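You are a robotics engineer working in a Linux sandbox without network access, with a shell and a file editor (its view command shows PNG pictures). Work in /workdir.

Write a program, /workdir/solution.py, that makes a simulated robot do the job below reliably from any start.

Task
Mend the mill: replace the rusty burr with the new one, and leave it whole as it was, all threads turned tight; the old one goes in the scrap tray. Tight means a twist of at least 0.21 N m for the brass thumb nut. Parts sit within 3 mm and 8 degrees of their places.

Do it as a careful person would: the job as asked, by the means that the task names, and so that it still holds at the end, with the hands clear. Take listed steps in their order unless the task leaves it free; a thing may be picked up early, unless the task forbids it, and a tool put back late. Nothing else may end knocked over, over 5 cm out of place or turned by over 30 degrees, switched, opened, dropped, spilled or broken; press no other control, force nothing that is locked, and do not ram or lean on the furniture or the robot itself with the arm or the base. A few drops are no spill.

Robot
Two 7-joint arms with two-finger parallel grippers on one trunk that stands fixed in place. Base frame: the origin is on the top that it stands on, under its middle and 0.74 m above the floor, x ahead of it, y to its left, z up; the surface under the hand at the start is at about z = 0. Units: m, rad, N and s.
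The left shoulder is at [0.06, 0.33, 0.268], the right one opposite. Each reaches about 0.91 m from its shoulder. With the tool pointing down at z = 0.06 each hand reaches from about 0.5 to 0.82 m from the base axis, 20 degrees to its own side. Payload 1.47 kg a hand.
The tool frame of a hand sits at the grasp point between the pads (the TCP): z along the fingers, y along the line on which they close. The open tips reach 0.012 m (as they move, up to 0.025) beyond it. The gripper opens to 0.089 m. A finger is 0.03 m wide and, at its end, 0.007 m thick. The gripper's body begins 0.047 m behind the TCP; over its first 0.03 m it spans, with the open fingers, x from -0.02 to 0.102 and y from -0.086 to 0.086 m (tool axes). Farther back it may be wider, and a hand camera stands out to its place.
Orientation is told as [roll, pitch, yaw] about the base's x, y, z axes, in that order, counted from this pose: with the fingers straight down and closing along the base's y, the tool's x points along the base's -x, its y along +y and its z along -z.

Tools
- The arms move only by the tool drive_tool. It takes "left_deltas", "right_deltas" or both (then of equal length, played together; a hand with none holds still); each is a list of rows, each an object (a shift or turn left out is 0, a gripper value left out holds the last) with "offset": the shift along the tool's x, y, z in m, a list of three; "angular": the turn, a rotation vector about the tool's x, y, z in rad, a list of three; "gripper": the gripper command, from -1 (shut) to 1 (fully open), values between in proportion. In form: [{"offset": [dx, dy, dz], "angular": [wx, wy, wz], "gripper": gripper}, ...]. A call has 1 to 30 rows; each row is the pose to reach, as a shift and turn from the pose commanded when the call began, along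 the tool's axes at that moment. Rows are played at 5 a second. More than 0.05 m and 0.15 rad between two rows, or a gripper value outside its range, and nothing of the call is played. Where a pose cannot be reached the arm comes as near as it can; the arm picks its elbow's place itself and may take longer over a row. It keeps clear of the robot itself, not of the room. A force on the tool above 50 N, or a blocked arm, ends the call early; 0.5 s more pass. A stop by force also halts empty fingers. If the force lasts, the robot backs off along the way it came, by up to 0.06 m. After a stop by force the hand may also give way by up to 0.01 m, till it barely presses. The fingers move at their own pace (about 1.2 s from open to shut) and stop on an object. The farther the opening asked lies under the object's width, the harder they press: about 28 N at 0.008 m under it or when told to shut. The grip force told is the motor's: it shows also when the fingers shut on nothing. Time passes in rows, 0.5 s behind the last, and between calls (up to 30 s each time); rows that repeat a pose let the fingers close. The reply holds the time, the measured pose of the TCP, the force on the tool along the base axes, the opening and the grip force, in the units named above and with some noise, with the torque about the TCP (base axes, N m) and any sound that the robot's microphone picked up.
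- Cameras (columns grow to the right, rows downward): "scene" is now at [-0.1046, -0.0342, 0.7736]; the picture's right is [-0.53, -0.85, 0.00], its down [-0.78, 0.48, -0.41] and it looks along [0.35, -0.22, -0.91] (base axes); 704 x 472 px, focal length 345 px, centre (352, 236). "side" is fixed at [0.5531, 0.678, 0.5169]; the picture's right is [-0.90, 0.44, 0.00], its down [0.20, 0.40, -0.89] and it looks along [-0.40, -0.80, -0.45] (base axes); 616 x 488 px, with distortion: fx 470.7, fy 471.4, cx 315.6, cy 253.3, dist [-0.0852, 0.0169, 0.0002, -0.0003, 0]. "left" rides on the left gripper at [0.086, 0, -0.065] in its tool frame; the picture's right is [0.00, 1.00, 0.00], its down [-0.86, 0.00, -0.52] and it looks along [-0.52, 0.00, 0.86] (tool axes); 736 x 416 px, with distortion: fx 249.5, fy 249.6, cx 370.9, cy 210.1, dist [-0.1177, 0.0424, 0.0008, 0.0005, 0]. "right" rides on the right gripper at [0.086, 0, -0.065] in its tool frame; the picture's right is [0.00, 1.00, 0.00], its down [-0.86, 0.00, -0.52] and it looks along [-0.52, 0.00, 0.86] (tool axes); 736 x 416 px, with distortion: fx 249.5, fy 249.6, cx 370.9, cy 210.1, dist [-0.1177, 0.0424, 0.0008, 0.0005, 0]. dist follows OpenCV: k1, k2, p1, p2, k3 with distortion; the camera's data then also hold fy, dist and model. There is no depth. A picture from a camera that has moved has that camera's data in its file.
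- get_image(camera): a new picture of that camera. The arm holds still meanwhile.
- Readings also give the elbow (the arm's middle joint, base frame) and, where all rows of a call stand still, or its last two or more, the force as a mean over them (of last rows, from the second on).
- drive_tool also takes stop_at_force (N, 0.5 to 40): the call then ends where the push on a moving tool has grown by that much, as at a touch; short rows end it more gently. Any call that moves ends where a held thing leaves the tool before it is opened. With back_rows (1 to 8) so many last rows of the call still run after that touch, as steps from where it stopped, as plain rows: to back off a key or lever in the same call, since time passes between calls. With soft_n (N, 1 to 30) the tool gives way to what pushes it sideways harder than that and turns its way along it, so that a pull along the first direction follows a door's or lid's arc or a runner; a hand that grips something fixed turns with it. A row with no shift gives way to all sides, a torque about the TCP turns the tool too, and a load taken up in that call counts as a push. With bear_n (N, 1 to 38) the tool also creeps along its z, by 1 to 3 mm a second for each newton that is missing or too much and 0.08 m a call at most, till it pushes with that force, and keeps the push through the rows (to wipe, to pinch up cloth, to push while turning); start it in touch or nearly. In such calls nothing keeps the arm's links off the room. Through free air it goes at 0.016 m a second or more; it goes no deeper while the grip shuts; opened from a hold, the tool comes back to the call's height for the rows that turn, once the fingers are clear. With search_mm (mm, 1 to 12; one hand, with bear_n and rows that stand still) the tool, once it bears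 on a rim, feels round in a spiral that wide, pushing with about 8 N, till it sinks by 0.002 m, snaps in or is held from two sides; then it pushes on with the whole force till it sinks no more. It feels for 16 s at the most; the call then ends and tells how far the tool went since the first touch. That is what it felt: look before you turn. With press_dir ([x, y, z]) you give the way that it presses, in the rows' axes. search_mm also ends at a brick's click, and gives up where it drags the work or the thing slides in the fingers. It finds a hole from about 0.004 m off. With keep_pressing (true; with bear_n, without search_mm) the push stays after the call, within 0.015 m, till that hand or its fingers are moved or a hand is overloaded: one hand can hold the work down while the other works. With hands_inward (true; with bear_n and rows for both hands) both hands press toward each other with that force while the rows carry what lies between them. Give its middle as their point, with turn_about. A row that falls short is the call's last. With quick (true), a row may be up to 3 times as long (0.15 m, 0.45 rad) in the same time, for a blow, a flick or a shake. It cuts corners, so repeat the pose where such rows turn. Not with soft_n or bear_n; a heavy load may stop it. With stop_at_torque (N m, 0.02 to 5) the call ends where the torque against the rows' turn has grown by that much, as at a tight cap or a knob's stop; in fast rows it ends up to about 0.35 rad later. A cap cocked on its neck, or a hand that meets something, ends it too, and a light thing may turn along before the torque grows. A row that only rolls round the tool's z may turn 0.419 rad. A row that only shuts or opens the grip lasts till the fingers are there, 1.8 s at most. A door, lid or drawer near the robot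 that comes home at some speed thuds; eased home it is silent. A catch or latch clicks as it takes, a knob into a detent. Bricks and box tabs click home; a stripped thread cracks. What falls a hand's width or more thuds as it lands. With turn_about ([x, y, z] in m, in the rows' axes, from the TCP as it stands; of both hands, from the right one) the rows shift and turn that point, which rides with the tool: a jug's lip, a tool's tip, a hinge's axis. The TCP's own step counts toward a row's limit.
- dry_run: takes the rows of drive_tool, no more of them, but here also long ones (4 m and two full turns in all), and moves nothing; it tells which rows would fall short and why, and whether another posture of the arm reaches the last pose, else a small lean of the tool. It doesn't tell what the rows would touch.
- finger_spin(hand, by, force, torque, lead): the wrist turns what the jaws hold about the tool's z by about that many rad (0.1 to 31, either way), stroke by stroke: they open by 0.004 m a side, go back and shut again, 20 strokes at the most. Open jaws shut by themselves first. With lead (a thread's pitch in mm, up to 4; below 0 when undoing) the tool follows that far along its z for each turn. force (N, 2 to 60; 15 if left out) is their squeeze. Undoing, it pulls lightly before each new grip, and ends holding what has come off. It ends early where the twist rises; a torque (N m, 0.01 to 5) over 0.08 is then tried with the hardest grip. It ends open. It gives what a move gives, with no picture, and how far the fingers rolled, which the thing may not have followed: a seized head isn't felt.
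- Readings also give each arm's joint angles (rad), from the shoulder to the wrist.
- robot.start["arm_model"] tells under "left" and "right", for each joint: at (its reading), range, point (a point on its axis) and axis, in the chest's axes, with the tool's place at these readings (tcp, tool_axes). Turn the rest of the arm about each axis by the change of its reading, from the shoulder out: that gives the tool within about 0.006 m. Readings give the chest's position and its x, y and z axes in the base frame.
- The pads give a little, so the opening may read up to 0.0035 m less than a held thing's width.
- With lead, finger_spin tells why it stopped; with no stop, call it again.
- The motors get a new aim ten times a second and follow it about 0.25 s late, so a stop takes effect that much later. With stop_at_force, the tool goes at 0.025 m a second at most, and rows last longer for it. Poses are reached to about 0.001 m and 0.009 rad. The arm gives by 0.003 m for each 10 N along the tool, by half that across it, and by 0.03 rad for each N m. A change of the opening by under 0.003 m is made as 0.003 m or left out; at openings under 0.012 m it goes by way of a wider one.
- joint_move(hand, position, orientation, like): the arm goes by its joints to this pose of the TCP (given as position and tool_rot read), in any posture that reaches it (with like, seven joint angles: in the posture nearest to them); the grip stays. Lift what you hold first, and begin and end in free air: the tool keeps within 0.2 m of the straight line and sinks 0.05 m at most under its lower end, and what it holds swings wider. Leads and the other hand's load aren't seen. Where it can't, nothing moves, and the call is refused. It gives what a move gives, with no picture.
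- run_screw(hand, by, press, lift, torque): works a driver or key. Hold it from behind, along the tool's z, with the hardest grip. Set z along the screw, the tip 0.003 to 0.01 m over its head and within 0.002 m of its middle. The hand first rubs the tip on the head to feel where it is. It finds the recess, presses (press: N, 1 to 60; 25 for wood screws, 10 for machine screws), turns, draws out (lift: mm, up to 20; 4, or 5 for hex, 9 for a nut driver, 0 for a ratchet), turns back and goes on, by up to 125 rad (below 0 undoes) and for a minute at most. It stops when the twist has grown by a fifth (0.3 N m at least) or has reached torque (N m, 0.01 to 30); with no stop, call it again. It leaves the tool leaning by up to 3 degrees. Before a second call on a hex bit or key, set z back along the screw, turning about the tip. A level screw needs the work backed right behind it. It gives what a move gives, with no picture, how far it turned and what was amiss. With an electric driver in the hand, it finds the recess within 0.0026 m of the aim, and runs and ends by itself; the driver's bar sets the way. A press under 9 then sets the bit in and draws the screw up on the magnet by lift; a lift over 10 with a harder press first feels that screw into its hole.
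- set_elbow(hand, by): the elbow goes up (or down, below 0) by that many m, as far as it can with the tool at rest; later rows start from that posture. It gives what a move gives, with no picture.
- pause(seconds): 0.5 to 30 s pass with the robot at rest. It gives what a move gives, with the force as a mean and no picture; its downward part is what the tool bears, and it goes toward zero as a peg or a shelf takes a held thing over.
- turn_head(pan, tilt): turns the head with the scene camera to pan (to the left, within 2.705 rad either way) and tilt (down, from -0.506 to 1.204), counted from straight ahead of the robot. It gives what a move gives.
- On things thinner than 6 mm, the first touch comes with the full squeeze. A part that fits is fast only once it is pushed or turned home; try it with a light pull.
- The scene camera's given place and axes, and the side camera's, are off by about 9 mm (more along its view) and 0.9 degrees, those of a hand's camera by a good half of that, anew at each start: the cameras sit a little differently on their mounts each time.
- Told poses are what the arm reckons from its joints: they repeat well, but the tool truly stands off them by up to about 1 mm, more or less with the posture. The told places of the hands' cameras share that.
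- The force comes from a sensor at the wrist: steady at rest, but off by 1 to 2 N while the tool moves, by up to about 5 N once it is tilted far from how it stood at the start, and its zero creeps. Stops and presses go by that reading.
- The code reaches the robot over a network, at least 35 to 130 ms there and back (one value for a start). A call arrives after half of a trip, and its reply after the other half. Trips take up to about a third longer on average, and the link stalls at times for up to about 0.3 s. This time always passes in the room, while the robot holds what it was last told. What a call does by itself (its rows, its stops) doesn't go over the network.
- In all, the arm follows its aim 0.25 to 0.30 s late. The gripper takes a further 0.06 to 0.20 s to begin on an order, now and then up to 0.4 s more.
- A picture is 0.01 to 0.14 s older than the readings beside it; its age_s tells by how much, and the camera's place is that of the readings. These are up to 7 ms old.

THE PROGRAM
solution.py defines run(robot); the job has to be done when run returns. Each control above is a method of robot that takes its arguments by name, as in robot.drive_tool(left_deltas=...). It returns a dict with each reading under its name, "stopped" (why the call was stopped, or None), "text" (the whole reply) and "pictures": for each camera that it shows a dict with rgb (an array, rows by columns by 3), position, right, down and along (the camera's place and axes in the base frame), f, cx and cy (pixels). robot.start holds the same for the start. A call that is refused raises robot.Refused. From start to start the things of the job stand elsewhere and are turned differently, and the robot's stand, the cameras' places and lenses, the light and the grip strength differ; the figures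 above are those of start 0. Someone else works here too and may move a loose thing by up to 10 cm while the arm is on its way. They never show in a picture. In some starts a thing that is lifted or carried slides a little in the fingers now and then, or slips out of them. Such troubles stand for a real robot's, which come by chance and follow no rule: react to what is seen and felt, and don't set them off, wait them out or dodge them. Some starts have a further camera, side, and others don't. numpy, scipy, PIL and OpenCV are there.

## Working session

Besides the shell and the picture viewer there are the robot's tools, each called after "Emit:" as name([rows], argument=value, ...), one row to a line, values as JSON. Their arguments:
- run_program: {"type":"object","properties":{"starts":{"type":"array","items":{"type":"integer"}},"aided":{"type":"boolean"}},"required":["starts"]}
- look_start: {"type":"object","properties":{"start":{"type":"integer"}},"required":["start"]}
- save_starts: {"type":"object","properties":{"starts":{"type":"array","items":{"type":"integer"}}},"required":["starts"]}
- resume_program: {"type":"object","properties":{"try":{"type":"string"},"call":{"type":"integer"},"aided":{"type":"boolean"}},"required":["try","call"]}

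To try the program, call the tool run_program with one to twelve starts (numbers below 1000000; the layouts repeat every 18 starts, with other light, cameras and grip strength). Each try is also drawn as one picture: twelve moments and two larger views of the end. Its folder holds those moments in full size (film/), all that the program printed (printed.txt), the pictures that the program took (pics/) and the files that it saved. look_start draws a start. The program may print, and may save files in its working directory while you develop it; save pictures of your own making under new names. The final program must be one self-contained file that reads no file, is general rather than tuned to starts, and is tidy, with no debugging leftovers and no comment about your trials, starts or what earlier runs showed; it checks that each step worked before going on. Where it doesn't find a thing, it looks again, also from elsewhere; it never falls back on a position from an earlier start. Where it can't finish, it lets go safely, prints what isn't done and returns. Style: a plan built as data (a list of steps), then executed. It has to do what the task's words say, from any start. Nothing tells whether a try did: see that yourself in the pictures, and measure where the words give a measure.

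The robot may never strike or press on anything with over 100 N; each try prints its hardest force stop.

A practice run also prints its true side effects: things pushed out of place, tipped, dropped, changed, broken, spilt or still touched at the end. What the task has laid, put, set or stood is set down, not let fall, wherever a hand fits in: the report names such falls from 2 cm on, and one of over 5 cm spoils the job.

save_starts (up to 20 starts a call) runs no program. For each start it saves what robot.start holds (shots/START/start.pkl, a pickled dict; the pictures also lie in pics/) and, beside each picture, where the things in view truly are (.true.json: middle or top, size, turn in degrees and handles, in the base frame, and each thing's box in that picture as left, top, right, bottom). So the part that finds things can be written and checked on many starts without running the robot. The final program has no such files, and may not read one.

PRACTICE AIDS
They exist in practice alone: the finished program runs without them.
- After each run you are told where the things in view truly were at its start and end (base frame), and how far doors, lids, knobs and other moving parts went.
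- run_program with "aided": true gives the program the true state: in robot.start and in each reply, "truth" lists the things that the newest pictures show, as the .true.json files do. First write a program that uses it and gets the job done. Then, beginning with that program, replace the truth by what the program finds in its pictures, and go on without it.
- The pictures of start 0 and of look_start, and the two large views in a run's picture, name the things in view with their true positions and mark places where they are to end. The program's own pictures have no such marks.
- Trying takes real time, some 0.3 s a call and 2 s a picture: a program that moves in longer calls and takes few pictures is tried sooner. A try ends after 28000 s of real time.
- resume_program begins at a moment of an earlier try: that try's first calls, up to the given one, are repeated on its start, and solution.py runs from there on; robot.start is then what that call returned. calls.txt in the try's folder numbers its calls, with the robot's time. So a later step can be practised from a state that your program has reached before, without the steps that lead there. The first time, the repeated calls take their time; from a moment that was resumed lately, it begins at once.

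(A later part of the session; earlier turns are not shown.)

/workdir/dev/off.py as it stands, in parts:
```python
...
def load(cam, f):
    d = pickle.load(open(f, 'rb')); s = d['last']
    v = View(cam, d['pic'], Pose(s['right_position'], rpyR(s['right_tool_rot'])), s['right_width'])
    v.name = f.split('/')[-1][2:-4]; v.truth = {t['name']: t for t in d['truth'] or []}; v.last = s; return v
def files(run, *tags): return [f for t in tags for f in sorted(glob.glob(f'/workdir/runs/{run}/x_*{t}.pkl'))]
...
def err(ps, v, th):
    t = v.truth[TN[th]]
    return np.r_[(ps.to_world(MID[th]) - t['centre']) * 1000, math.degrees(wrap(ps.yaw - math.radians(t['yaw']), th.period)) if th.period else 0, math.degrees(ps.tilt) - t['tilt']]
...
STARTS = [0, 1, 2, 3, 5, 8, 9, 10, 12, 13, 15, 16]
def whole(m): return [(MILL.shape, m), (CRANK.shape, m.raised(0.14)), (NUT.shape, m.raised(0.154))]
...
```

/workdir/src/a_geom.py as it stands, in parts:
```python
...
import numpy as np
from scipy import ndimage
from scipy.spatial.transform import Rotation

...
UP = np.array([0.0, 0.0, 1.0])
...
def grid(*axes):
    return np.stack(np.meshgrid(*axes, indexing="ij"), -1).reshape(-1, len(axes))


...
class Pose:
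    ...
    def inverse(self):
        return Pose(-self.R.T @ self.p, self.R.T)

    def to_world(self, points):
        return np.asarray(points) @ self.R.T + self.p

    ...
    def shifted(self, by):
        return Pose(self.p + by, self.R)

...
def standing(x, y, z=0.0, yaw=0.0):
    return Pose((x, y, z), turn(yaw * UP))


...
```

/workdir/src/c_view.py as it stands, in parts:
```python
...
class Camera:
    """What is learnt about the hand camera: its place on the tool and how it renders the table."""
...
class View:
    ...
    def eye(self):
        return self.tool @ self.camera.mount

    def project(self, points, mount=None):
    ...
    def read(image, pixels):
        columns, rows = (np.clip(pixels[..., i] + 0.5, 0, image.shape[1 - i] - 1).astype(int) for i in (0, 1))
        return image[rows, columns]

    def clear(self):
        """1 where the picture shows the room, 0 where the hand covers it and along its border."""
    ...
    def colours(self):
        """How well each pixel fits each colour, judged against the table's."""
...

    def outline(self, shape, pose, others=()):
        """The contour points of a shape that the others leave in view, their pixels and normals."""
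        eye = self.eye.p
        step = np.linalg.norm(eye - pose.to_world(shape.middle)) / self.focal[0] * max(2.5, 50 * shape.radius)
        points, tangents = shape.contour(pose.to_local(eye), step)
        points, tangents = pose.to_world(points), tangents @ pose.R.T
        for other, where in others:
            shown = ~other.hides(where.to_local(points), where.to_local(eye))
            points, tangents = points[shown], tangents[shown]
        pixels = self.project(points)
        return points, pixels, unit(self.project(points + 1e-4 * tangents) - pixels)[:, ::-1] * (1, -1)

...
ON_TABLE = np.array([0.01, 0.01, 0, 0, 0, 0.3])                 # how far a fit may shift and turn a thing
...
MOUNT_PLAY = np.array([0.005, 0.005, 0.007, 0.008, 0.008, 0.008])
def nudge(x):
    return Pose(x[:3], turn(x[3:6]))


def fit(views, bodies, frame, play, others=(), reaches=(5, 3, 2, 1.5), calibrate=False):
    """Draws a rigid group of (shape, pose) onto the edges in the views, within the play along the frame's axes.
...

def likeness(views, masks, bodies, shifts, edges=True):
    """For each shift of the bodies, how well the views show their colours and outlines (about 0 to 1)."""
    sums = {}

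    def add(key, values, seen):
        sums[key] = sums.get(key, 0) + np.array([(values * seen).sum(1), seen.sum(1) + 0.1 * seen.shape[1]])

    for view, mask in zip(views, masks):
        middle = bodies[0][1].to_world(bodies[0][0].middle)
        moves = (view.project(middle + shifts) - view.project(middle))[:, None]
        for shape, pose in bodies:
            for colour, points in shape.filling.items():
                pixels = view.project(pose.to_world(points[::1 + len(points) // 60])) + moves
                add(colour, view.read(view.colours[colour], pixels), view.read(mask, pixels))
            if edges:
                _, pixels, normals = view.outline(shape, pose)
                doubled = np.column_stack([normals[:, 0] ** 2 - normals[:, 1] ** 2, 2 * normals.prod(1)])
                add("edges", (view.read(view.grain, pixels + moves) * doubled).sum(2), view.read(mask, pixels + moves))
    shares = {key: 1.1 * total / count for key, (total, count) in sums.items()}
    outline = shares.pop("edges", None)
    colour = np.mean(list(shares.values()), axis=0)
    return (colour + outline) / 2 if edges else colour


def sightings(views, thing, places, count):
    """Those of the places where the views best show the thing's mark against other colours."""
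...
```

View /workdir/start0/pics/000_scene.png

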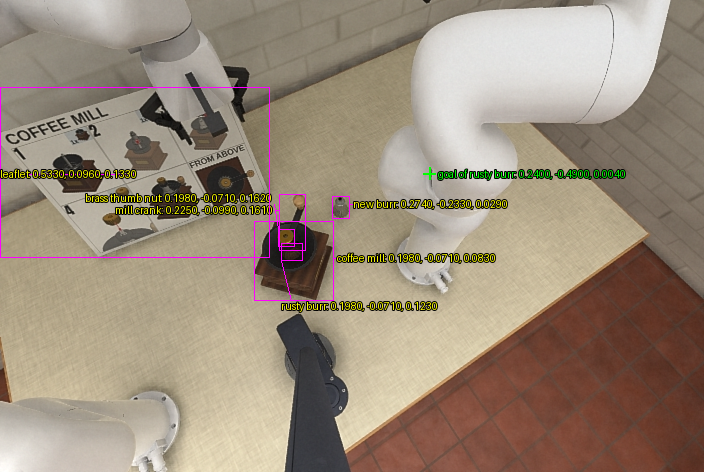

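```bash
cd /workdir; rm src/b_view.py; cat dev/lay.py dev/mont.py dev/pr.sh; python3 dev/lay.py; ls runs runs/012_start0 | head -150; cat runs/012_start0/log.txt | head -60
```

```text
import json,glob,pickle,numpy as np,math
L={}
for i in range(18):
    T={}
    for f in glob.glob(f'/workdir/shots/{i}/pics/*.true.json'):
        for t in json.load(open(f))['things']: T[t['name']]=t
    L[i]=T
if __name__=='__main__':
  for i,T in L.items():
    s=pickle.load(open(f'/workdir/shots/{i}/start.pkl','rb'))
    f=lambda n:(f"{T[n]['centre'][0]:.3f},{T[n]['centre'][1]:.3f},{T[n]['yaw']:4.0f}" if n in T else '      -       ')
    print(i,'mill',f('coffee mill'),'burr',f('new burr'),'tray',f('scrap tray'),'leaf',f('leaflet'),'L',np.round(s['left_position'],2),'R',np.round(s['right_position'],2),list(s['pictures']))
  print(L[7])
import sys,cv2,numpy as np
# mont.py out cols scale crop(x0,y0,x1,y1 or -) files...
out,cols,sc,crop=sys.argv[1],int(sys.argv[2]),float(sys.argv[3]),sys.argv[4]
ims=[]
for f in sys.argv[5:]:
    im=cv2.imread(f)
    if crop!='-':
        x0,y0,x1,y1=map(int,crop.split(',')); im=im[y0:y1,x0:x1]
    im=cv2.resize(im,None,fx=sc,fy=sc,interpolation=cv2.INTER_CUBIC if sc>1 else cv2.INTER_AREA)
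    cv2.putText(im,f.split('/')[-1][:-4],(4,14),0,0.5,(0,255,255),1)
    ims.append(im)
h=max(i.shape[0] for i in ims); w=max(i.shape[1] for i in ims)
ims=[cv2.copyMakeBorder(i,0,h-i.shape[0],0,w-i.shape[1],0) for i in ims]
while len(ims)%cols: ims.append(ims[0]*0)
cv2.imwrite(out,np.vstack([np.hstack(ims[i:i+cols]) for i in range(0,len(ims),cols)]))
#!/bin/bash
# compact print
sed -e 's/, /,/g' -e 's/gf=[0-9.]* //' -e 's/stopped in row/S/' -e 's/ (right hand): the/:/' "$1" | cut -c1-${3:-175} | sed -n "${2:-1,\$}p"
0 mill 0.198,-0.071, -47 burr 0.274,-0.233,-103 tray 0.240,-0.490, -90 leaf 0.533,0.096, -97 L [ 0.39 -0.05  0.3 ] R [ 0.38 -0.52  0.4 ] ['scene', 'right', 'left', 'side']
1 mill 0.293,0.072, -88 burr 0.421,-0.060,  48 tray 0.340,-0.240, -90 leaf 0.525,0.313, -92 L [0.37 0.12 0.34] R [ 0.35 -0.18  0.34] ['scene', 'right', 'left', 'side']
2 mill 0.383,-0.267, -77 burr 0.249,-0.294,  53 tray 0.340,-0.490, -90 leaf 0.587,0.058,-103 L [ 0.39 -0.05  0.3 ] R [ 0.37 -0.47  0.41] ['scene', 'right', 'left', 'side']
3 mill 0.188,0.016, -92 burr 0.308,-0.008, 117 tray 0.336,-0.176,-146 leaf       -        L [0.38 0.11 0.4 ] R [ 0.36 -0.15  0.39] ['scene', 'right', 'left', 'side']
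4 mill 0.135,-0.149, -41 burr 0.364,-0.373,  16 tray 0.309,-0.474, 175 leaf 0.531,0.166, -99 L [ 0.39 -0.03  0.42] R [ 0.38 -0.51  0.34] ['scene', 'right', 'left', 'side']
5 mill 0.313,-0.210,-142 burr 0.257,-0.413,  84 tray 0.290,-0.540, -90 leaf 0.583,-0.025, -83 L [ 0.32 -0.04  0.37] R [ 0.42 -0.51  0.39] ['scene', 'right', 'left', 'side']
6 mill 0.320,-0.196,-103 burr 0.400,-0.402,-144 tray 0.263,-0.446, 125 leaf 0.598,0.012, -85 L [ 0.39 -0.04  0.34] R [ 0.35 -0.46  0.36] ['scene', 'right', 'left', 'side']
7 mill 0.309,-0.104, -75 burr 0.368,-0.341,  75 tray 0.340,-0.490, -90 leaf 0.588,0.157,-104 L [ 0.39 -0.02  0.4 ] R [ 0.37 -0.45  0.4 ] ['scene', 'right', 'left', 'side']
8 mill 0.118,-0.130,-100 burr 0.250,-0.256, 115 tray 0.240,-0.390, -90 leaf       -        L [ 0.39 -0.01  0.42] R [ 0.37 -0.52  0.37] ['scene', 'right', 'left', 'side']
9 mill 0.219,-0.236, -61 burr 0.184,-0.436,  61 tray 0.330,-0.442,  84 leaf 0.487,0.097, -78 L [ 0.32 -0.05  0.41] R [ 0.34 -0.43  0.4 ] ['scene', 'right', 'left', 'side']
10 mill 0.220,-0.151, -85 burr 0.297,-0.397,-163 tray 0.396,-0.268, 124 leaf 0.618,0.123,-110 L [ 0.39 -0.07  0.34] R [ 0.37 -0.52  0.33] ['scene', 'right', 'left', 'side']
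11 mill 0.217,0.079, -68 burr 0.141,-0.188,-163 tray 0.352,-0.096,  99 leaf 0.565,0.382,-104 L [0.37 0.14 0.36] R [ 0.37 -0.14  0.38] ['scene', 'right', 'left', 'side']
12 mill 0.251,0.067, -48 burr 0.387,0.093, -99 tray 0.340,-0.140, -90 leaf       -        L [0.34 0.19 0.41] R [ 0.38 -0.07  0.42] ['scene', 'right', 'left', 'side']
13 mill 0.214,-0.029, -98 burr 0.171,-0.249, -81 tray 0.240,-0.490, -90 leaf 0.479,0.213, -90 L [ 0.46 -0.02  0.36] R [ 0.33 -0.46  0.37] ['scene', 'right', 'left', 'side']
14 mill 0.213,-0.078, -72 burr 0.086,-0.193,  90 tray       -        leaf 0.487,0.189,-102 L [ 0.39 -0.01  0.41] R [ 0.44 -0.5   0.38] ['scene', 'right', 'left', 'side']
15 mill 0.229,0.060,-105 burr 0.394,0.186,-110 tray 0.290,-0.190, -90 leaf       -        L [0.34 0.19 0.39] R [ 0.37 -0.13  0.35] ['scene', 'right', 'left', 'side']
16 mill 0.375,-0.208, -93 burr 0.329,-0.336,-113 tray 0.290,-0.440, -90 leaf       -        L [ 0.32 -0.02  0.43] R [ 0.37 -0.51  0.41] ['scene', 'right', 'left', 'side']
17 mill 0.220,0.079, -45 burr 0.413,0.054, -11 tray 0.340,-0.140, -90 leaf 0.507,0.467,-107 L [0.33 0.21 0.37] R [ 0.37 -0.13  0.42] ['scene', 'right', 'left', 'side']
{'coffee mill': {'name': 'coffee mill', 'centre': [0.309, -0.104, 0.083], 'size': [0.132, 0.132, 0.165], 'yaw': -75.0, 'tilt': 0, 'foot_top_z': [0.0, 0.165], 'box': [248, -3, 372, 124]}, 'new burr': {'name': 'new burr', 'centre': [0.368, -0.341, 0.029], 'size': [0.042, 0.042, 0.057], 'yaw': 75.0, 'tilt': 0, 'foot_top_z': [0.0, 0.057], 'box': [171, 94, 210, 121]}, 'mill crank': {'name': 'mill crank', 'centre': [0.318, -0.141, 0.161], 'size': [0.106, 0.033, 0.042], 'yaw': -75.0, 'tilt': 0, 'foot_top_z': [0.14, 0.182], 'box': [216, 50, 317, 102]}, 'brass thumb nut': {'name': 'brass thumb nut', 'centre': [0.309, -0.104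, 0.162], 'size': [0.03, 0.03, 0.017], 'yaw': -75.0, 'tilt': 0, 'foot_top_z': [0.154, 0.171], 'box': [280, 50, 313, 82]}, 'rusty burr': {'name': 'rusty burr', 'centre': [0.309, -0.104, 0.123], 'size': [0.042, 0.042, 0.057], 'yaw': -75.0, 'tilt': 0, 'foot_top_z': [0.094, 0.151], 'box': [303, 47, 327, 83]}, 'scrap': {'name': 'scrap', 'top': [0.34, -0.49, 0.004], 'size': [0.114, 0.094], 'yaw': -90.0}, 'scrap tray': {'name': 'scrap tray', 'centre': [0.34, -0.49, 0.013], 'size': [0.12, 0.1, 0.025], 'yaw': -90.0, 'tilt': 0, 'foot_top_z': [0.0, 0.025], 'box': [27, 50, 155, 124]}, 'leaflet': {'name': 'leaflet', 'centre': [0.588, 0.157, 0.133], 'size': [0.42, 0.193, 0.265], 'yaw': -104.0, 'tilt': 0, 'foot_top_z': [0.0, 0.265], 'box': [343, 146, 606, 359]}}
runs:
002_start0
003_start7
004_start7
005_start7
006_start7
007_start7
008_start7
009_start7
010_start7
011_start11
011_start13
011_start14
011_start4
011_start8
011_start9
012_start0
012_start1
012_start10
012_start12
012_start13
012_start15
012_start16
012_start2
012_start3
012_start5
012_start8
012_start9

runs/012_start0:
calls.txt
film
film.png
log.txt
pics
printed.txt
solution.py
x_001_s0.pkl
x_001_s0.png
x_002_s1.pkl
x_002_s1.png
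x_003_s2.pkl
x_003_s2.png
x_004_m0.pkl
x_004_m0.png
x_005_m1.pkl
x_005_m1.png
x_006_m2.pkl
x_006_m2.png
x_007_m3.pkl
x_007_m3.png
x_008_m4.pkl
x_008_m4.png
x_009_nut_grip.pkl
x_009_nut_grip.png
x_010_nut_free.pkl
x_010_nut_free.png
x_011_nut_grip.pkl
x_011_nut_grip.png
x_012_nut_up.pkl
x_012_nut_up.png
x_013_nut_up2.pkl
x_013_nut_up2.png
x_014_nut_carried.pkl
x_014_nut_carried.png
x_015_nut_low.pkl
x_015_nut_low.png
x_016_nut_put.pkl
x_016_nut_put.png
x_017_nonut.pkl
x_017_nonut.png
x_018_nonut2.pkl
x_018_nonut2.png
x_019_crank_at.pkl
x_019_crank_at.png
x_020_crank_grip.pkl
x_020_crank_grip.png
x_021_crank_up.pkl
x_021_crank_up.png
x_022_crank_up2.pkl
x_022_crank_up2.png
x_023_crank_carried.pkl
x_023_crank_carried.png
x_024_crank_low.pkl
x_024_crank_low.png
x_025_crank_put.pkl
x_025_crank_put.png
x_026_nocrank.pkl
x_026_nocrank.png
x_027_nocrank2.pkl
x_027_nocrank2.png
x_028_old_at.pkl
x_028_old_at.png
x_029_old_grip.pkl
x_029_old_grip.png
x_030_old_up.pkl
x_030_old_up.png
x_031_tray.pkl
x_031_tray.png
x_032_old_carried.pkl
x_032_old_carried.png
x_033_old_low.pkl
x_033_old_low.png
x_034_old_put.pkl
x_034_old_put.png
x_035_new_far.pkl
x_035_new_far.png
x_036_new_mid.pkl
x_036_new_mid.png
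x_037_new_near.pkl
x_037_new_near.png
x_038_new_at.pkl
x_038_new_at.png
x_039_new_grip.pkl
x_039_new_grip.png
x_040_new_up.pkl
x_040_new_up.png
x_041_new_up2.pkl
x_041_new_up2.png
x_042_new_over.pkl
x_042_new_over.png
x_043_new_over2.pkl
x_043_new_over2.png
x_044_new_in.pkl
x_044_new_in.png
x_045_new_open.pkl
x_045_new_open.png
x_046_new_seated.pkl
x_046_new_seated.png
x_047_crank_far.pkl
x_047_crank_far.png
x_048_crank_mid.pkl
x_048_crank_mid.png
x_049_crank_near.pkl
x_049_crank_near.png
x_050_crank_at.pkl
x_050_crank_at.png
x_051_crank_grip.pkl
x_051_crank_grip.png
x_052_crank_up.pkl
x_052_crank_up.png
x_053_crank_up2.pkl
x_053_crank_up2.png
x_054_crank_over.pkl
x_054_crank_over.png
x_055_crank_over2.pkl
x_055_crank_over2.png
x_056_crank_in.pkl
x_056_crank_in.png
x_057_crank_open.pkl
[1.4]  e=[ 0.   0.2 -0.5] p=[0.3881, -0.0517, 0.4395] r=[0.0, 0.0, 0.0] F=[0.0, -0.1, -0.5] T=[0.01, 0.0, -0.01] w=0.0888 gf=0.0 q37=0.115,-2.267 
[6.2]  e=[ 0.1  0.  -0.5] p=[0.3001, 0.5, 0.4395] r=[-0.002, 0.003, 1.475] F=[0.1, -0.3, -0.2] T=[0.02, 0.02, -0.02] w=0.0888 gf=0.0 q37=-0.415,-1.977 
[7.0]  e=[-0.2  0.  -0.1] p=[0.3771, -0.5238, 0.3999] r=[0.0, 0.0, -0.002] F=[0.1, 0.0, -0.2] T=[-0.01, 0.0, 0.0] w=0.0888 gf=0.0 q37=0.407,2.45 
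[10.3] reset e=[0.  0.2 0.2] p=[0.4, -0.2498, 0.3802] r=[0.002, 0.005, -3.141] F=[0.1, 0.0, 0.1] T=[0.0, 0.02, 0.0] w=0.0888 gf=0.0 q37=0.014,0.227 
[11.1]  e=[0.1 0.  0.2] p=[0.4001, -0.25, 0.3802] r=[0.0, 0.006, 3.14] F=[0.1, -0.1, 0.1] T=[0.02, 0.02, 0.0] w=0.0888 gf=0.0 q37=0.014,0.227 
[13.4]  e=[-1.  -0.1 -0.4] p=[0.359, -0.5001, 0.3796] r=[0.002, -0.003, 2.644] F=[0.1, 0.1, 0.1] T=[-0.02, 0.03, -0.01] w=0.0888 gf=0.0 q37=-0.321,0.131 
[17.7]  e=[ 0.  -0.1  0.3] p=[0.36, 0.0499, 0.3803] r=[0.005, 0.0, -2.845] F=[0.2, 0.1, -0.1] T=[-0.01, 0.04, 0.0] w=0.0888 gf=0.1 q37=0.403,0.621 
[23.5]  e=[-0.1  0.3  0.2] p=[0.1979, -0.0707, 0.3002] r=[0.002, 0.002, -0.058] F=[0.2, 0.1, -0.2] T=[-0.01, 0.04, -0.01] w=0.0499 gf=0.0 q37=0.077,-2.054 
  SEE 4 m0 mill [0.198, -0.071, 0.083] rel [-1, -1, 217] yaw -47.0 relyaw -44 tilt 0 w 0.0499
[24.6]  e=[-0.1  0.2  0. ] p=[0.1979, -0.0708, 0.23] r=[-0.002, 0.002, -0.059] F=[0.1, 0.1, -0.2] T=[-0.02, 0.01, -0.01] w=0.0499 gf=0.0 q37=0.084,-2.053 
  SEE 5 m1 mill [0.198, -0.071, 0.083] rel [0, 0, 147] yaw -47.0 relyaw -44 tilt 0 w 0.0499
[28.5]  e=[ 0.3  0.5 -0.3] p=[0.1983, -0.0705, 0.2297] r=[-0.002, -0.002, -2.06] F=[0.2, -0.1, 0.0] T=[0.01, 0.04, 0.0] w=0.0499 gf=0.1 q37=0.454,-0.29 
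  SEE 6 m2 mill [0.198, -0.071, 0.083] rel [0, 0, 147] yaw -47.0 relyaw 71 tilt 0 w 0.0499
[34.0]  e=[-0.5  0.5 -0.4] p=[0.1975, -0.0705, 0.2296] r=[-0.002, 0.0, 1.522] F=[-0.1, 0.1, 0.0] T=[-0.02, 0.0, 0.0] w=0.0419 gf=0.1 q37=0.857,1.984 
  SEE 7 m3 mill [0.198, -0.071, 0.083] rel [0, 0, 147] yaw -47.0 relyaw -134 tilt 0 w 0.0419
[36.8]  e=[-0.2 -0.5 -0.3] p=[0.1978, -0.0715, 0.1797] r=[-0.002, 0.0, 1.524] F=[0.2, 0.1, -0.1] T=[-0.01, 0.02, 0.0] w=0.0419 gf=0.0 q37=0.967,1.97 
  SEE 8 m4 mill [0.198, -0.071, 0.083] rel [-1, 0, 97] yaw -47.0 relyaw -134 tilt 0 w 0.0419
[38.1] grip e=[-0.1 -0.5  0. ] p=[0.1979, -0.0715, 0.18] r=[-0.002, 0.0, 1.524] F=[-0.3, 0.1, 0.1] T=[-0.02, -0.01, -0.01] w=0.0288 gf=28.1 q37=0.967,1.97 
  SEE 9 nut_grip nut [0.198, -0.071, 0.162] rel [-1, 0, 18] yaw -47.0 relyaw -134 tilt 0 w 0.0288
[40.8] roll e=[ 0.2 -0.4 -0.1] p=[0.1982, -0.0714, 0.1799] r=[0.004, 0.002, 1.719] F=[1.2, 0.8, 0.2] T=[-0.01, 0.34, 0.01] w=0.0288 gf=28.2 q37=0.955,1.794 
[44.0] roll e=[-0.6 -0.3 -0.2] p=[0.1974, -0.0713, 0.1808] r=[0.002, 0.002, 0.644] F=[-0.4, -0.3, 1.6] T=[0.0, 0.11, -0.01] w=0.0288 gf=27.7 q37=0.051,-2.735 
[45.2] grip e=[-0.2  0.1  0.2] p=[0.1978, -0.0709, 0.1812] r=[0.002, 0.002, 0.635] F=[0.0, 0.1, -0.1] T=[-0.01, 0.0, 0.0] w=0.04 gf=0.1 q37=0.052,-2.728 
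[48.7] roll e=[-0.1 -0.1  0.2] p=[0.1979, -0.0711, 0.1812] r=[-0.004, 0.005, 1.52] F=[0.0, -0.1, -0.1] T=[0.02, 0.01, -0.01] w=0.04 gf=0.0 q37=0.97,1.97 
[49.9] grip e=[-0.2  0.1  0.1] p=[0.1978, -0.0709, 0.1811] r=[-0.002, 0.004, 1.522] F=[-0.7, 0.3, 0.1] T=[0.0, 0.05, -0.02] w=0.0296 gf=27.8 q37=0.97,1.969 
[53.3] roll e=[-0.2  0.1 -0.3] p=[0.1978, -0.0709, 0.1818] r=[0.002, -0.002, 0.639] F=[0.3, 0.1, 0.4] T=[-0.01, 0.05, 0.01] w=0.0296 gf=27.7 q37=0.038,-2.719 
[54.3] grip e=[-0.3  0.1 -0.3] p=[0.1977, -0.0709, 0.1818] r=[0.002, -0.002, 0.641] F=[0.1, 0.1, -0.1] T=[-0.01, 0.02, 0.0] w=0.0397 gf=0.0 q37=0.04,-2.721 
[57.7] roll e=[ 0.1 -0.3  0.2] p=[0.1981, -0.0713, 0.1823] r=[-0.003, 0.002, 1.522] F=[0.0, 0.2, -0.2] T=[-0.02, 0.02, 0.0] w=0.0397 gf=0.1 q37=0.967,1.967 
[59.1] grip e=[-0.2  0.2 -0. ] p=[0.1978, -0.0708, 0.1821] r=[-0.003, 0.002, 1.523] F=[-1.7, 0.0, -0.1] T=[0.0, 0.05, -0.02] w=0.0296 gf=27.7 q37=0.967,1.965 
[62.6] roll e=[ 0.   0.3 -0.5] p=[0.198, -0.0707, 0.1827] r=[0.0, 0.002, 0.644] F=[-0.3, 0.4, 0.2] T=[0.01, -0.01, -0.03] w=0.0296 gf=27.8 q37=0.045,-2.73 
[63.8] grip e=[ 0.   0.3 -0.6] p=[0.198, -0.0707, 0.1826] r=[0.0, 0.002, 0.644] F=[0.2, 0.0, -0.2] T=[0.01, 0.03, -0.01] w=0.04 gf=0.0 q37=0.045,-2.73 
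[67.2] roll e=[ 0.1  0.3 -0.1] p=[0.1981, -0.0707, 0.1831] r=[-0.005, 0.004, 1.519] F=[0.1, 0.1, -0.3] T=[-0.01, 0.02, 0.0] w=0.04 gf=0.1 q37=0.965,1.972 
[68.6] grip e=[ 0.1  0.2 -0.1] p=[0.1981, -0.0708, 0.1831] r=[0.004, -0.002, 1.518] F=[-0.8, 0.1, 0.2] T=[0.0, 0.05, -0.04] w=0.0291 gf=28.0 q37=0.96,1.967 
[72.0] roll e=[-0.3  0.1  0.2] p=[0.1977, -0.0709, 0.1845] r=[0.003, 0.001, 0.641] F=[0.0, -0.3, 0.5] T=[0.03, 0.01, -0.01] w=0.0291 gf=27.9 q37=0.03,-2.721 
[73.2] grip e=[-0.3  0.1  0.2] p=[0.1977, -0.0709, 0.1845] r=[0.003, 0.001, 0.641] F=[-0.2, 0.0, 0.0] T=[0.0, -0.03, -0.01] w=0.04 gf=0.0 q37=0.03,-2.721 
[76.8] roll e=[-0.4  0.2  0.3] p=[0.1976, -0.0708, 0.1846] r=[0.003, 0.0, 1.52] F=[0.4, 0.0, 0.0] T=[0.0, 0.06, -0.01] w=0.04 gf=0.1 q37=0.96,1.967 
[78.3] grip e=[-0.3  0.2  0.3] p=[0.1977, -0.0708, 0.1846] r=[0.002, 0.0, 1.52] F=[1.1, 0.2, 0.0] T=[-0.04, 0.0, 0.0] w=0.0296 gf=27.7 q37=0.96,1.967 
[81.7] roll e=[0.1 0.2 0.2] p=[0.1981, -0.0708, 0.1855] r=[0.002, 0.0, 0.642] F=[0.4, 0.0, 0.1] T=[0.01, 0.06, -0.04] w=0.0296 gf=28.0 q37=0.026,-2.721 
[82.9] grip e=[0.  0.2 0.1] p=[0.198, -0.0708, 0.1854] r=[0.002, 0.0, 0.642] F=[0.3, -0.1, -0.1] T=[0.02, 0.04, -0.01] w=0.0397 gf=0.1 q37=0.028,-2.721 
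[86.3] roll e=[ 0.1  0.1 -0. ] p=[0.1981, -0.0709, 0.1853] r=[-0.005, 0.004, 1.519] F=[0.0, 0.0, -0.1] T=[0.01, 0.01, -0.02] w=0.0397 gf=0.0 q37=0.962,1.972 
[87.9] grip e=[ 0.1  0.1 -0. ] p=[0.1981, -0.0709, 0.1853] r=[0.004, -0.002, 1.52] F=[0.0, 0.0, 0.1] T=[0.0, 0.1, -0.02] w=0.0301 gf=27.6 q37=0.956,1.967 
[92.1] roll e=[ 0.   0.1 -0.3] p=[0.198, -0.0709, 0.1861] r=[0.004, 0.0, 0.639] F=[0.4, 0.3, -0.5] T=[0.0, 0.02, 0.02] w=0.0301 gf=27.8 q37=0.031,-2.719 
[93.2] pull e=[ 0.   0.1 -5.3] p=[0.198, -0.0709, 0.1861] r=[0.004, 0.0, 0.639] F=[-0.1, -0.5, -0.2] T=[-0.03, 0.02, 0.02] w=0.0301 gf=27.6 q37=0.031,-2.719 stopped in row 2 (right hand): the force on the tool changed by as muc
[96.0] grip e=[-0.1  0.3 -1.5] p=[0.1979, -0.0707, 0.1849] r=[0.002, 0.0, 0.639] F=[0.3, 0.0, -0.2] T=[0.0, 0.04, 0.0] w=0.04 gf=0.0 q37=0.031,-2.719 
[99.4] roll e=[-0.3  0.2 -1.4] p=[0.1977, -0.0708, 0.185] r=[-0.004, 0.004, 1.518] F=[0.2, -0.1, -0.2] T=[0.01, 0.04, -0.01] w=0.04 gf=0.0 q37=0.951,1.99 
[100.8] grip e=[-0.1  0.2 -1.3] p=[0.1979, -0.0708, 0.1851] r=[0.0, 0.002, 1.52] F=[1.6, -0.4, 0.1] T=[0.0, 0.07, -0.04] w=0.0291 gf=27.8 q37=0.949,1.986 
[104.3] roll e=[-0.3  0.1 -1.7] p=[0.1977, -0.0709, 0.1858] r=[0.0, 0.001, 0.639] F=[-0.6, -0.9, -0.1] T=[-0.05, 0.06, -0.04] w=0.0291 gf=27.9 q37=0.009,-2.705 
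[105.4] pull e=[-0.3  0.1 -6.7] p=[0.1977, -0.0709, 0.1858] r=[0.0, 0.002, 0.641] F=[0.1, -0.2, 0.1] T=[-0.04, 0.05, 0.03] w=0.0291 gf=27.7 q37=0.009,-2.705 stopped in row 3 (right hand): the force on the tool changed by as muc
[107.9] grip e=[-0.3  0.1 -1.7] p=[0.1977, -0.0709, 0.1858] r=[0.0, 0.002, 0.639] F=[0.2, 0.2, 0.1] T=[-0.03, 0.04, -0.01] w=0.04 gf=0.1 q37=0.009,-2.705 
[111.3] roll e=[-0.5  0.2  0.7] p=[0.1975, -0.0708, 0.1882] r=[0.002, 0.0, 1.52] F=[0.1, 0.1, 0.1] T=[0.0, 0.02, -0.01] w=0.04 gf=0.1 q37=0.937,1.997 
[112.8] grip e=[0.  0.1 0.7] p=[0.198, -0.0709, 0.1882] r=[0.003, 0.0, 1.522] F=[0.5, -0.1, 0.1] T=[-0.01, -0.01, -0.01] w=0.0296 gf=28.5 q37=0.935,1.993 
[116.2] roll e=[-0.1 -0.2 -0.4] p=[0.1979, -0.0712, 0.1882] r=[0.003, -0.002, 0.64] F=[0.3, 0.3, -0.2] T=[-0.05, 0.04, 0.0] w=0.0296 gf=28.5 q37=0.002,-2.704 
[117.4] pull e=[-0.2  0.   0.4] p=[0.1978, -0.071, 0.194] r=[0.004, -0.002, 0.636] F=[0.1, 0.3, -0.8] T=[-0.03, 0.03, -0.01] w=0.0296 gf=28.5 q37=0.002,-2.7 
TOT 43.199999999999996
  SEE 10 nut_free nut [0.198, -0.071, 0.176] rel [0, 0, 18] yaw -92.0 relyaw -128 tilt 0 w 0.0296
  SEE 10 nut_free mill [0.198, -0.071, 0.083] rel [0, -1, 111] yaw -47.0 relyaw -83 tilt 0 w 0.0296
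[118.3] grip e=[-0.2  0.   0.2] p=[0.1978, -0.071, 0.1938] r=[0.004, -0.002, 0.636] F=[0.1, 0.2, -1.1] T=[-0.03, 0.02, -0.02] w=0.0296 gf=27.6 q37=0.002,-2.7 
  SEE 11 nut_grip nut [0.198, -0.071, 0.176] rel [0, 0, 18] yaw -92.0 relyaw -128 tilt 0 w 0.0296
[120.2] touch e=[-0.1  0.   0.4] p=[0.1979, -0.071, 0.224] r=[0.004, -0.002, 0.636] F=[0.3, 0.0, -1.0] T=[-0.01, 0.05, -0.01] w=0.0296 gf=27.8 q37=0.002,-2.7 
  SEE 12 nut_up nut [0.198, -0.071, 0.206] rel [0, 0, 18] yaw -92.0 relyaw -128 tilt 0 w 0.0296
  SEE 13 nut_up2 nut [0.198, -0.071, 0.232] rel [0, 0, 18] yaw -92.0 relyaw -128 tilt 0 w 0.0296
```

```bash
cd /workdir; python3 dev/mont.py v/m.png 3 0.7 - runs/012_start1/x_00[1-8]_*.png runs/012_start1/x_017*.png; python3 -c "
import pickle,numpy as np
np.set_printoptions(precision=1,suppress=True)
d=pickle.load(open('dev/cal.pkl','rb'))
for k,v in d.items(): print(k, np.array(v)*1000 if not isinstance(v,dict) else v)
"
```

```text
0 [ 197.8  -70.6 -814.3   -3.5   -4.3    3.6    1.6    0.1    0. ]
1 [  293.1    71.7 -1537.9     2.6     5.6    -0.2    -8.8     3.7    -0.4]
2 [  383.8  -267.7 -1341.3     2.7    -0.5     2.8   -12.5    -4.4     1.2]
3 [  187.8    16.2 -1598.7    -0.1    -3.4    -1.8    -8.2    -1.6    -3.5]
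5 [  313.4  -209.8 -2480.7    -2.2    -0.6    -3.9    -4.4     5.7    -8.3]
8 [  117.4  -129.7 -1743.1     2.9     0.4    -4.3     3.3     0.4     0. ]
9 [  218.5  -236.2 -1056.3     1.6     4.    -10.9    -1.3    -1.      7.2]
10 [  219.4  -152.  -1478.9    -1.7     1.4    -3.4    -5.9     2.5    -1. ]
12 [ 251.1   66.9 -844.8   -7.8    5.1   -6.2    1.8   -0.1    5.9]
13 [  214.    -29.1 -1713.5    -4.     -0.3    -0.2    -2.6     5.2     2.4]
15 [  229.3    60.2 -1840.1    -1.      1.2     8.1    -6.8     5.2    -2.7]
16 [  374.4  -207.  -1616.7    -0.8    -0.8    -5.3     1.2     2.1    -3.3]
```

View /workdir/v/m.png

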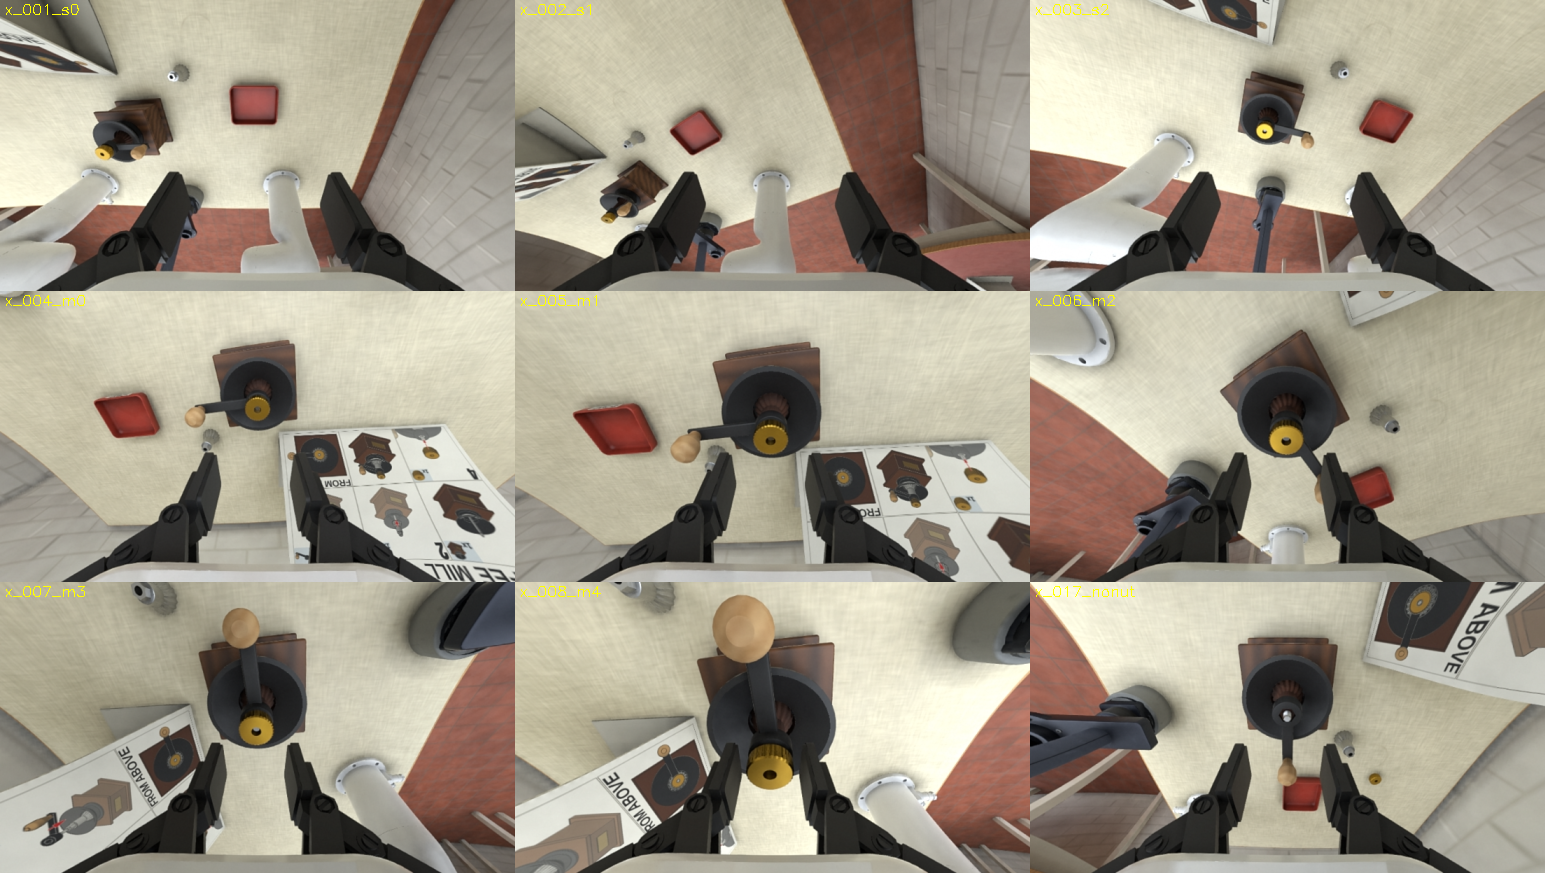

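```bash
cd /workdir; export OMP_NUM_THREADS=1
python3 - <<'E'
s=open('src/a_geom.py').read()
s=s.replace("from scipy import ndimage\n","from scipy import ndimage, optimize\n")
open('src/a_geom.py','w').write(s)
s=open('src/c_view.py').read()
s=s.replace('''    def outline(self, shape''','''    def patch(self, colour, point, radius):
        """The middle of the patch of this colour that lies next to where the point shows."""
        rows, columns = np.nonzero(self.colours[colour] * self.clear() > 0.5)
        pixels, middle = np.column_stack([columns, rows]), self.project(point)
        size = self.focal[0] * radius / np.linalg.norm(point - self.eye.p)
        for widening in (2.5, 2, 1.5, 1.2, 1.2):
            near = np.linalg.norm(pixels - middle, axis=1) < widening * size
            if near.sum() < 0.2 * size ** 2:
                return None
            middle = pixels[near].mean(0)
        return middle

    def outline(self, shape''')
s=s.replace('''def likeness(views''','''def centre_on_nut(views, mill):
    """Corrects the mill's place and the camera's mount roughly, by where the brass of the nut shows."""
    camera, nut = views[0].camera, mill.to_world((SEAT[NUT] + 0.011) * UP)
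    seen = [(view, pixel) for view in views if (pixel := view.patch("brass", nut, 0.016)) is not None]

    def misses(x):
        mount, point = camera.mount @ nudge(x[:6] * MOUNT_PLAY), nut + 0.02 * np.append(x[6:], 0)
        return np.concatenate([x] + [view.project(point, mount) - pixel for view, pixel in seen])

    x = optimize.least_squares(misses, np.zeros(8), loss="soft_l1").x
    camera.mount = camera.mount @ nudge(x[:6] * MOUNT_PLAY)
    return mill.shifted(0.02 * np.append(x[6:], 0))


def likeness(views''')
open('src/c_view.py','w').write(s)
E
cat > dev/t4.py <<'E'
from off import *
out = {}; ref = pickle.load(open('cal.pkl','rb'))
for s in STARTS:
    t0 = time.time(); cam = Camera(); V = [load(cam, f) for f in files(f'012_start{s}', 's0', 's1', 's2', 'm0', 'm1', 'm2', 'm3', 'm4')]
    W = V[:3]; masks = [v.clear() for v in W]; nom = cam.mount
    xy = lambda z, st=0.008: grid(np.arange(0, 0.7, st), np.arange(-0.75, 0.45, st), [z])
    C = sightings(W, MILL, xy(0.065), 3); sh = grid(*[np.arange(-0.04, 0.041, 0.005)] * 2, [0]); best = []
    for c in C:
        for yaw in np.arange(0, 6.28, 0.15):
            m = standing(c[0], c[1], 0, yaw); sc = likeness(W, masks, whole(m), sh, edges=False); best.append((sc.max(), m.shifted(sh[sc.argmax()])))
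    sc, m = max(best, key=lambda b: b[0]); e0 = err(m, V[3], MILL); t1 = time.time()
    m = centre_on_nut(V[:4], m); e1 = err(m, V[3], MILL)
    m = centre_on_nut(V[:7], m); e2 = err(m, V[3], MILL); d2 = (nom.inverse() @ cam.mount).p
    m, q = fit(V[:7], whole(m), m, ON_TABLE, reaches=(10, 8, 6, 4, 3, 2), calibrate=True)
    m, q = fit(V, whole(m), m, ON_TABLE, calibrate=True)
    print(s, len(C), round(sc, 2), e0[[0, 1, 3]], e1[:2], e2[:2], err(m, V[3], MILL)[[0, 1, 3]], round(q, 2), d2 * 1000, (nom.inverse() @ cam.mount).p * 1000, np.array(ref[s][3:6]) * 1000, f'{t1-t0:.1f}s {time.time()-t1:.1f}s')
    out[s] = (cam.mount.p, cam.mount.R, cam.table, m.p, m.yaw)
pickle.dump(out, open('cams.pkl', 'wb'))
E
cd dev; python3 t4.py
```

```text
0 3 0.78 [-2.  -4.  -3.6] [0.6 0.4] [0.2 0.5] [-0.1  0.4  0.4] 0.63 [-5.  -4.2  4.6] [-4.1 -3.   3.6] [-3.5 -4.3  3.6] 1.1s 0.9s
1 3 0.71 [12.   4.  -5.6] [-0.2 -0.1] [-0.2 -0.4] [ 0.1 -0.5 -0.1] 0.7 [ 2.4  7.2 -2.2] [ 2.   7.5 -0.6] [ 2.6  5.6 -0.2] 1.0s 0.7s
2 3 0.8 [0.  2.  0.6] [ 1.4 -1.4] [ 0.6 -0.7] [ 0.6 -0.7  0.3] 0.68 [2.3 0.1 1.1] [ 1.9 -0.2  2.5] [ 2.7 -0.5  2.8] 0.8s 1.0s
3 3 0.73 [-4.   4.  -1.6] [ 0.3 -1. ] [-0.4 -0.1] [-0.2  0.1  0.4] 0.65 [-0.1 -2.5 -4.9] [ 0.3 -2.4 -1.9] [-0.1 -3.4 -1.8] 1.1s 0.9s
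5 3 0.75 [ 0.  -4.  -3.1] [1.1 0.8] [0.3 0.1] [ 0.3  0.2 -0.1] 0.66 [-3.4 -0.6 -6.4] [-3.2  0.1 -4.3] [-2.2 -0.6 -3.9] 0.8s 0.7s
8 3 0.78 [ 3.   6.  -2.2] [0.6 0.1] [-0.3  0.6] [-0.3  0.4  0.1] 0.66 [ 3.1 -0.7 -7. ] [ 2.9  0.5 -5.1] [ 2.9  0.4 -4.3] 0.8s 0.7s
9 3 0.75 [11.  12.  -6.8] [ 1.5 -1. ] [-0.3 -0.4] [-0.5 -0.3  0.6] 0.65 [ 0.8  3.3 -7.3] [  1.2   4.8 -11.6] [  1.6   4.  -10.9] 0.9s 0.7s
10 3 0.8 [ 4. -4.  0.] [-0.2  0.5] [-0.8 -0.9] [-0.7 -1.   0.3] 0.6 [-2.8  1.4 -7. ] [-2.2  1.8 -3.6] [-1.7  1.4 -3.4] 0.8s 0.7s
12 3 0.69 [  3.  -19.   -2.6] [-0.7  0.6] [0.1 0. ] [ 0.2 -0.1 -0.4] 0.6 [-7.9  4.4 -6. ] [-9.   5.4 -6.6] [-7.8  5.1 -6.2] 0.9s 0.7s
13 3 0.8 [ 6.  -1.  -4.2] [ 1.3 -0.2] [-0.1 -0.3] [-0.2 -0.1 -0. ] 0.6 [-3.6 -0.2 -2.2] [-3.2  0.3 -0.8] [-4.  -0.3 -0.2] 0.8s 0.7s
15 3 0.83 [11.   3.  -5.8] [0.5 0.5] [0.1 0.2] [ 0.2  0.3 -0.2] 0.62 [-1.   2.2  6.4] [-1.2  2.2  8.1] [-1.   1.2  8.1] 0.8s 0.8s
16 3 0.77 [-3.   4.  -0.6] [-0.3  1.4] [-0.4  0.9] [-0.4  0.9  0.3] 0.61 [ 0.2 -0.6 -5.7] [ 0.2  0.6 -5.5] [-0.8 -0.8 -5.3] 1.3s 1.0s
```

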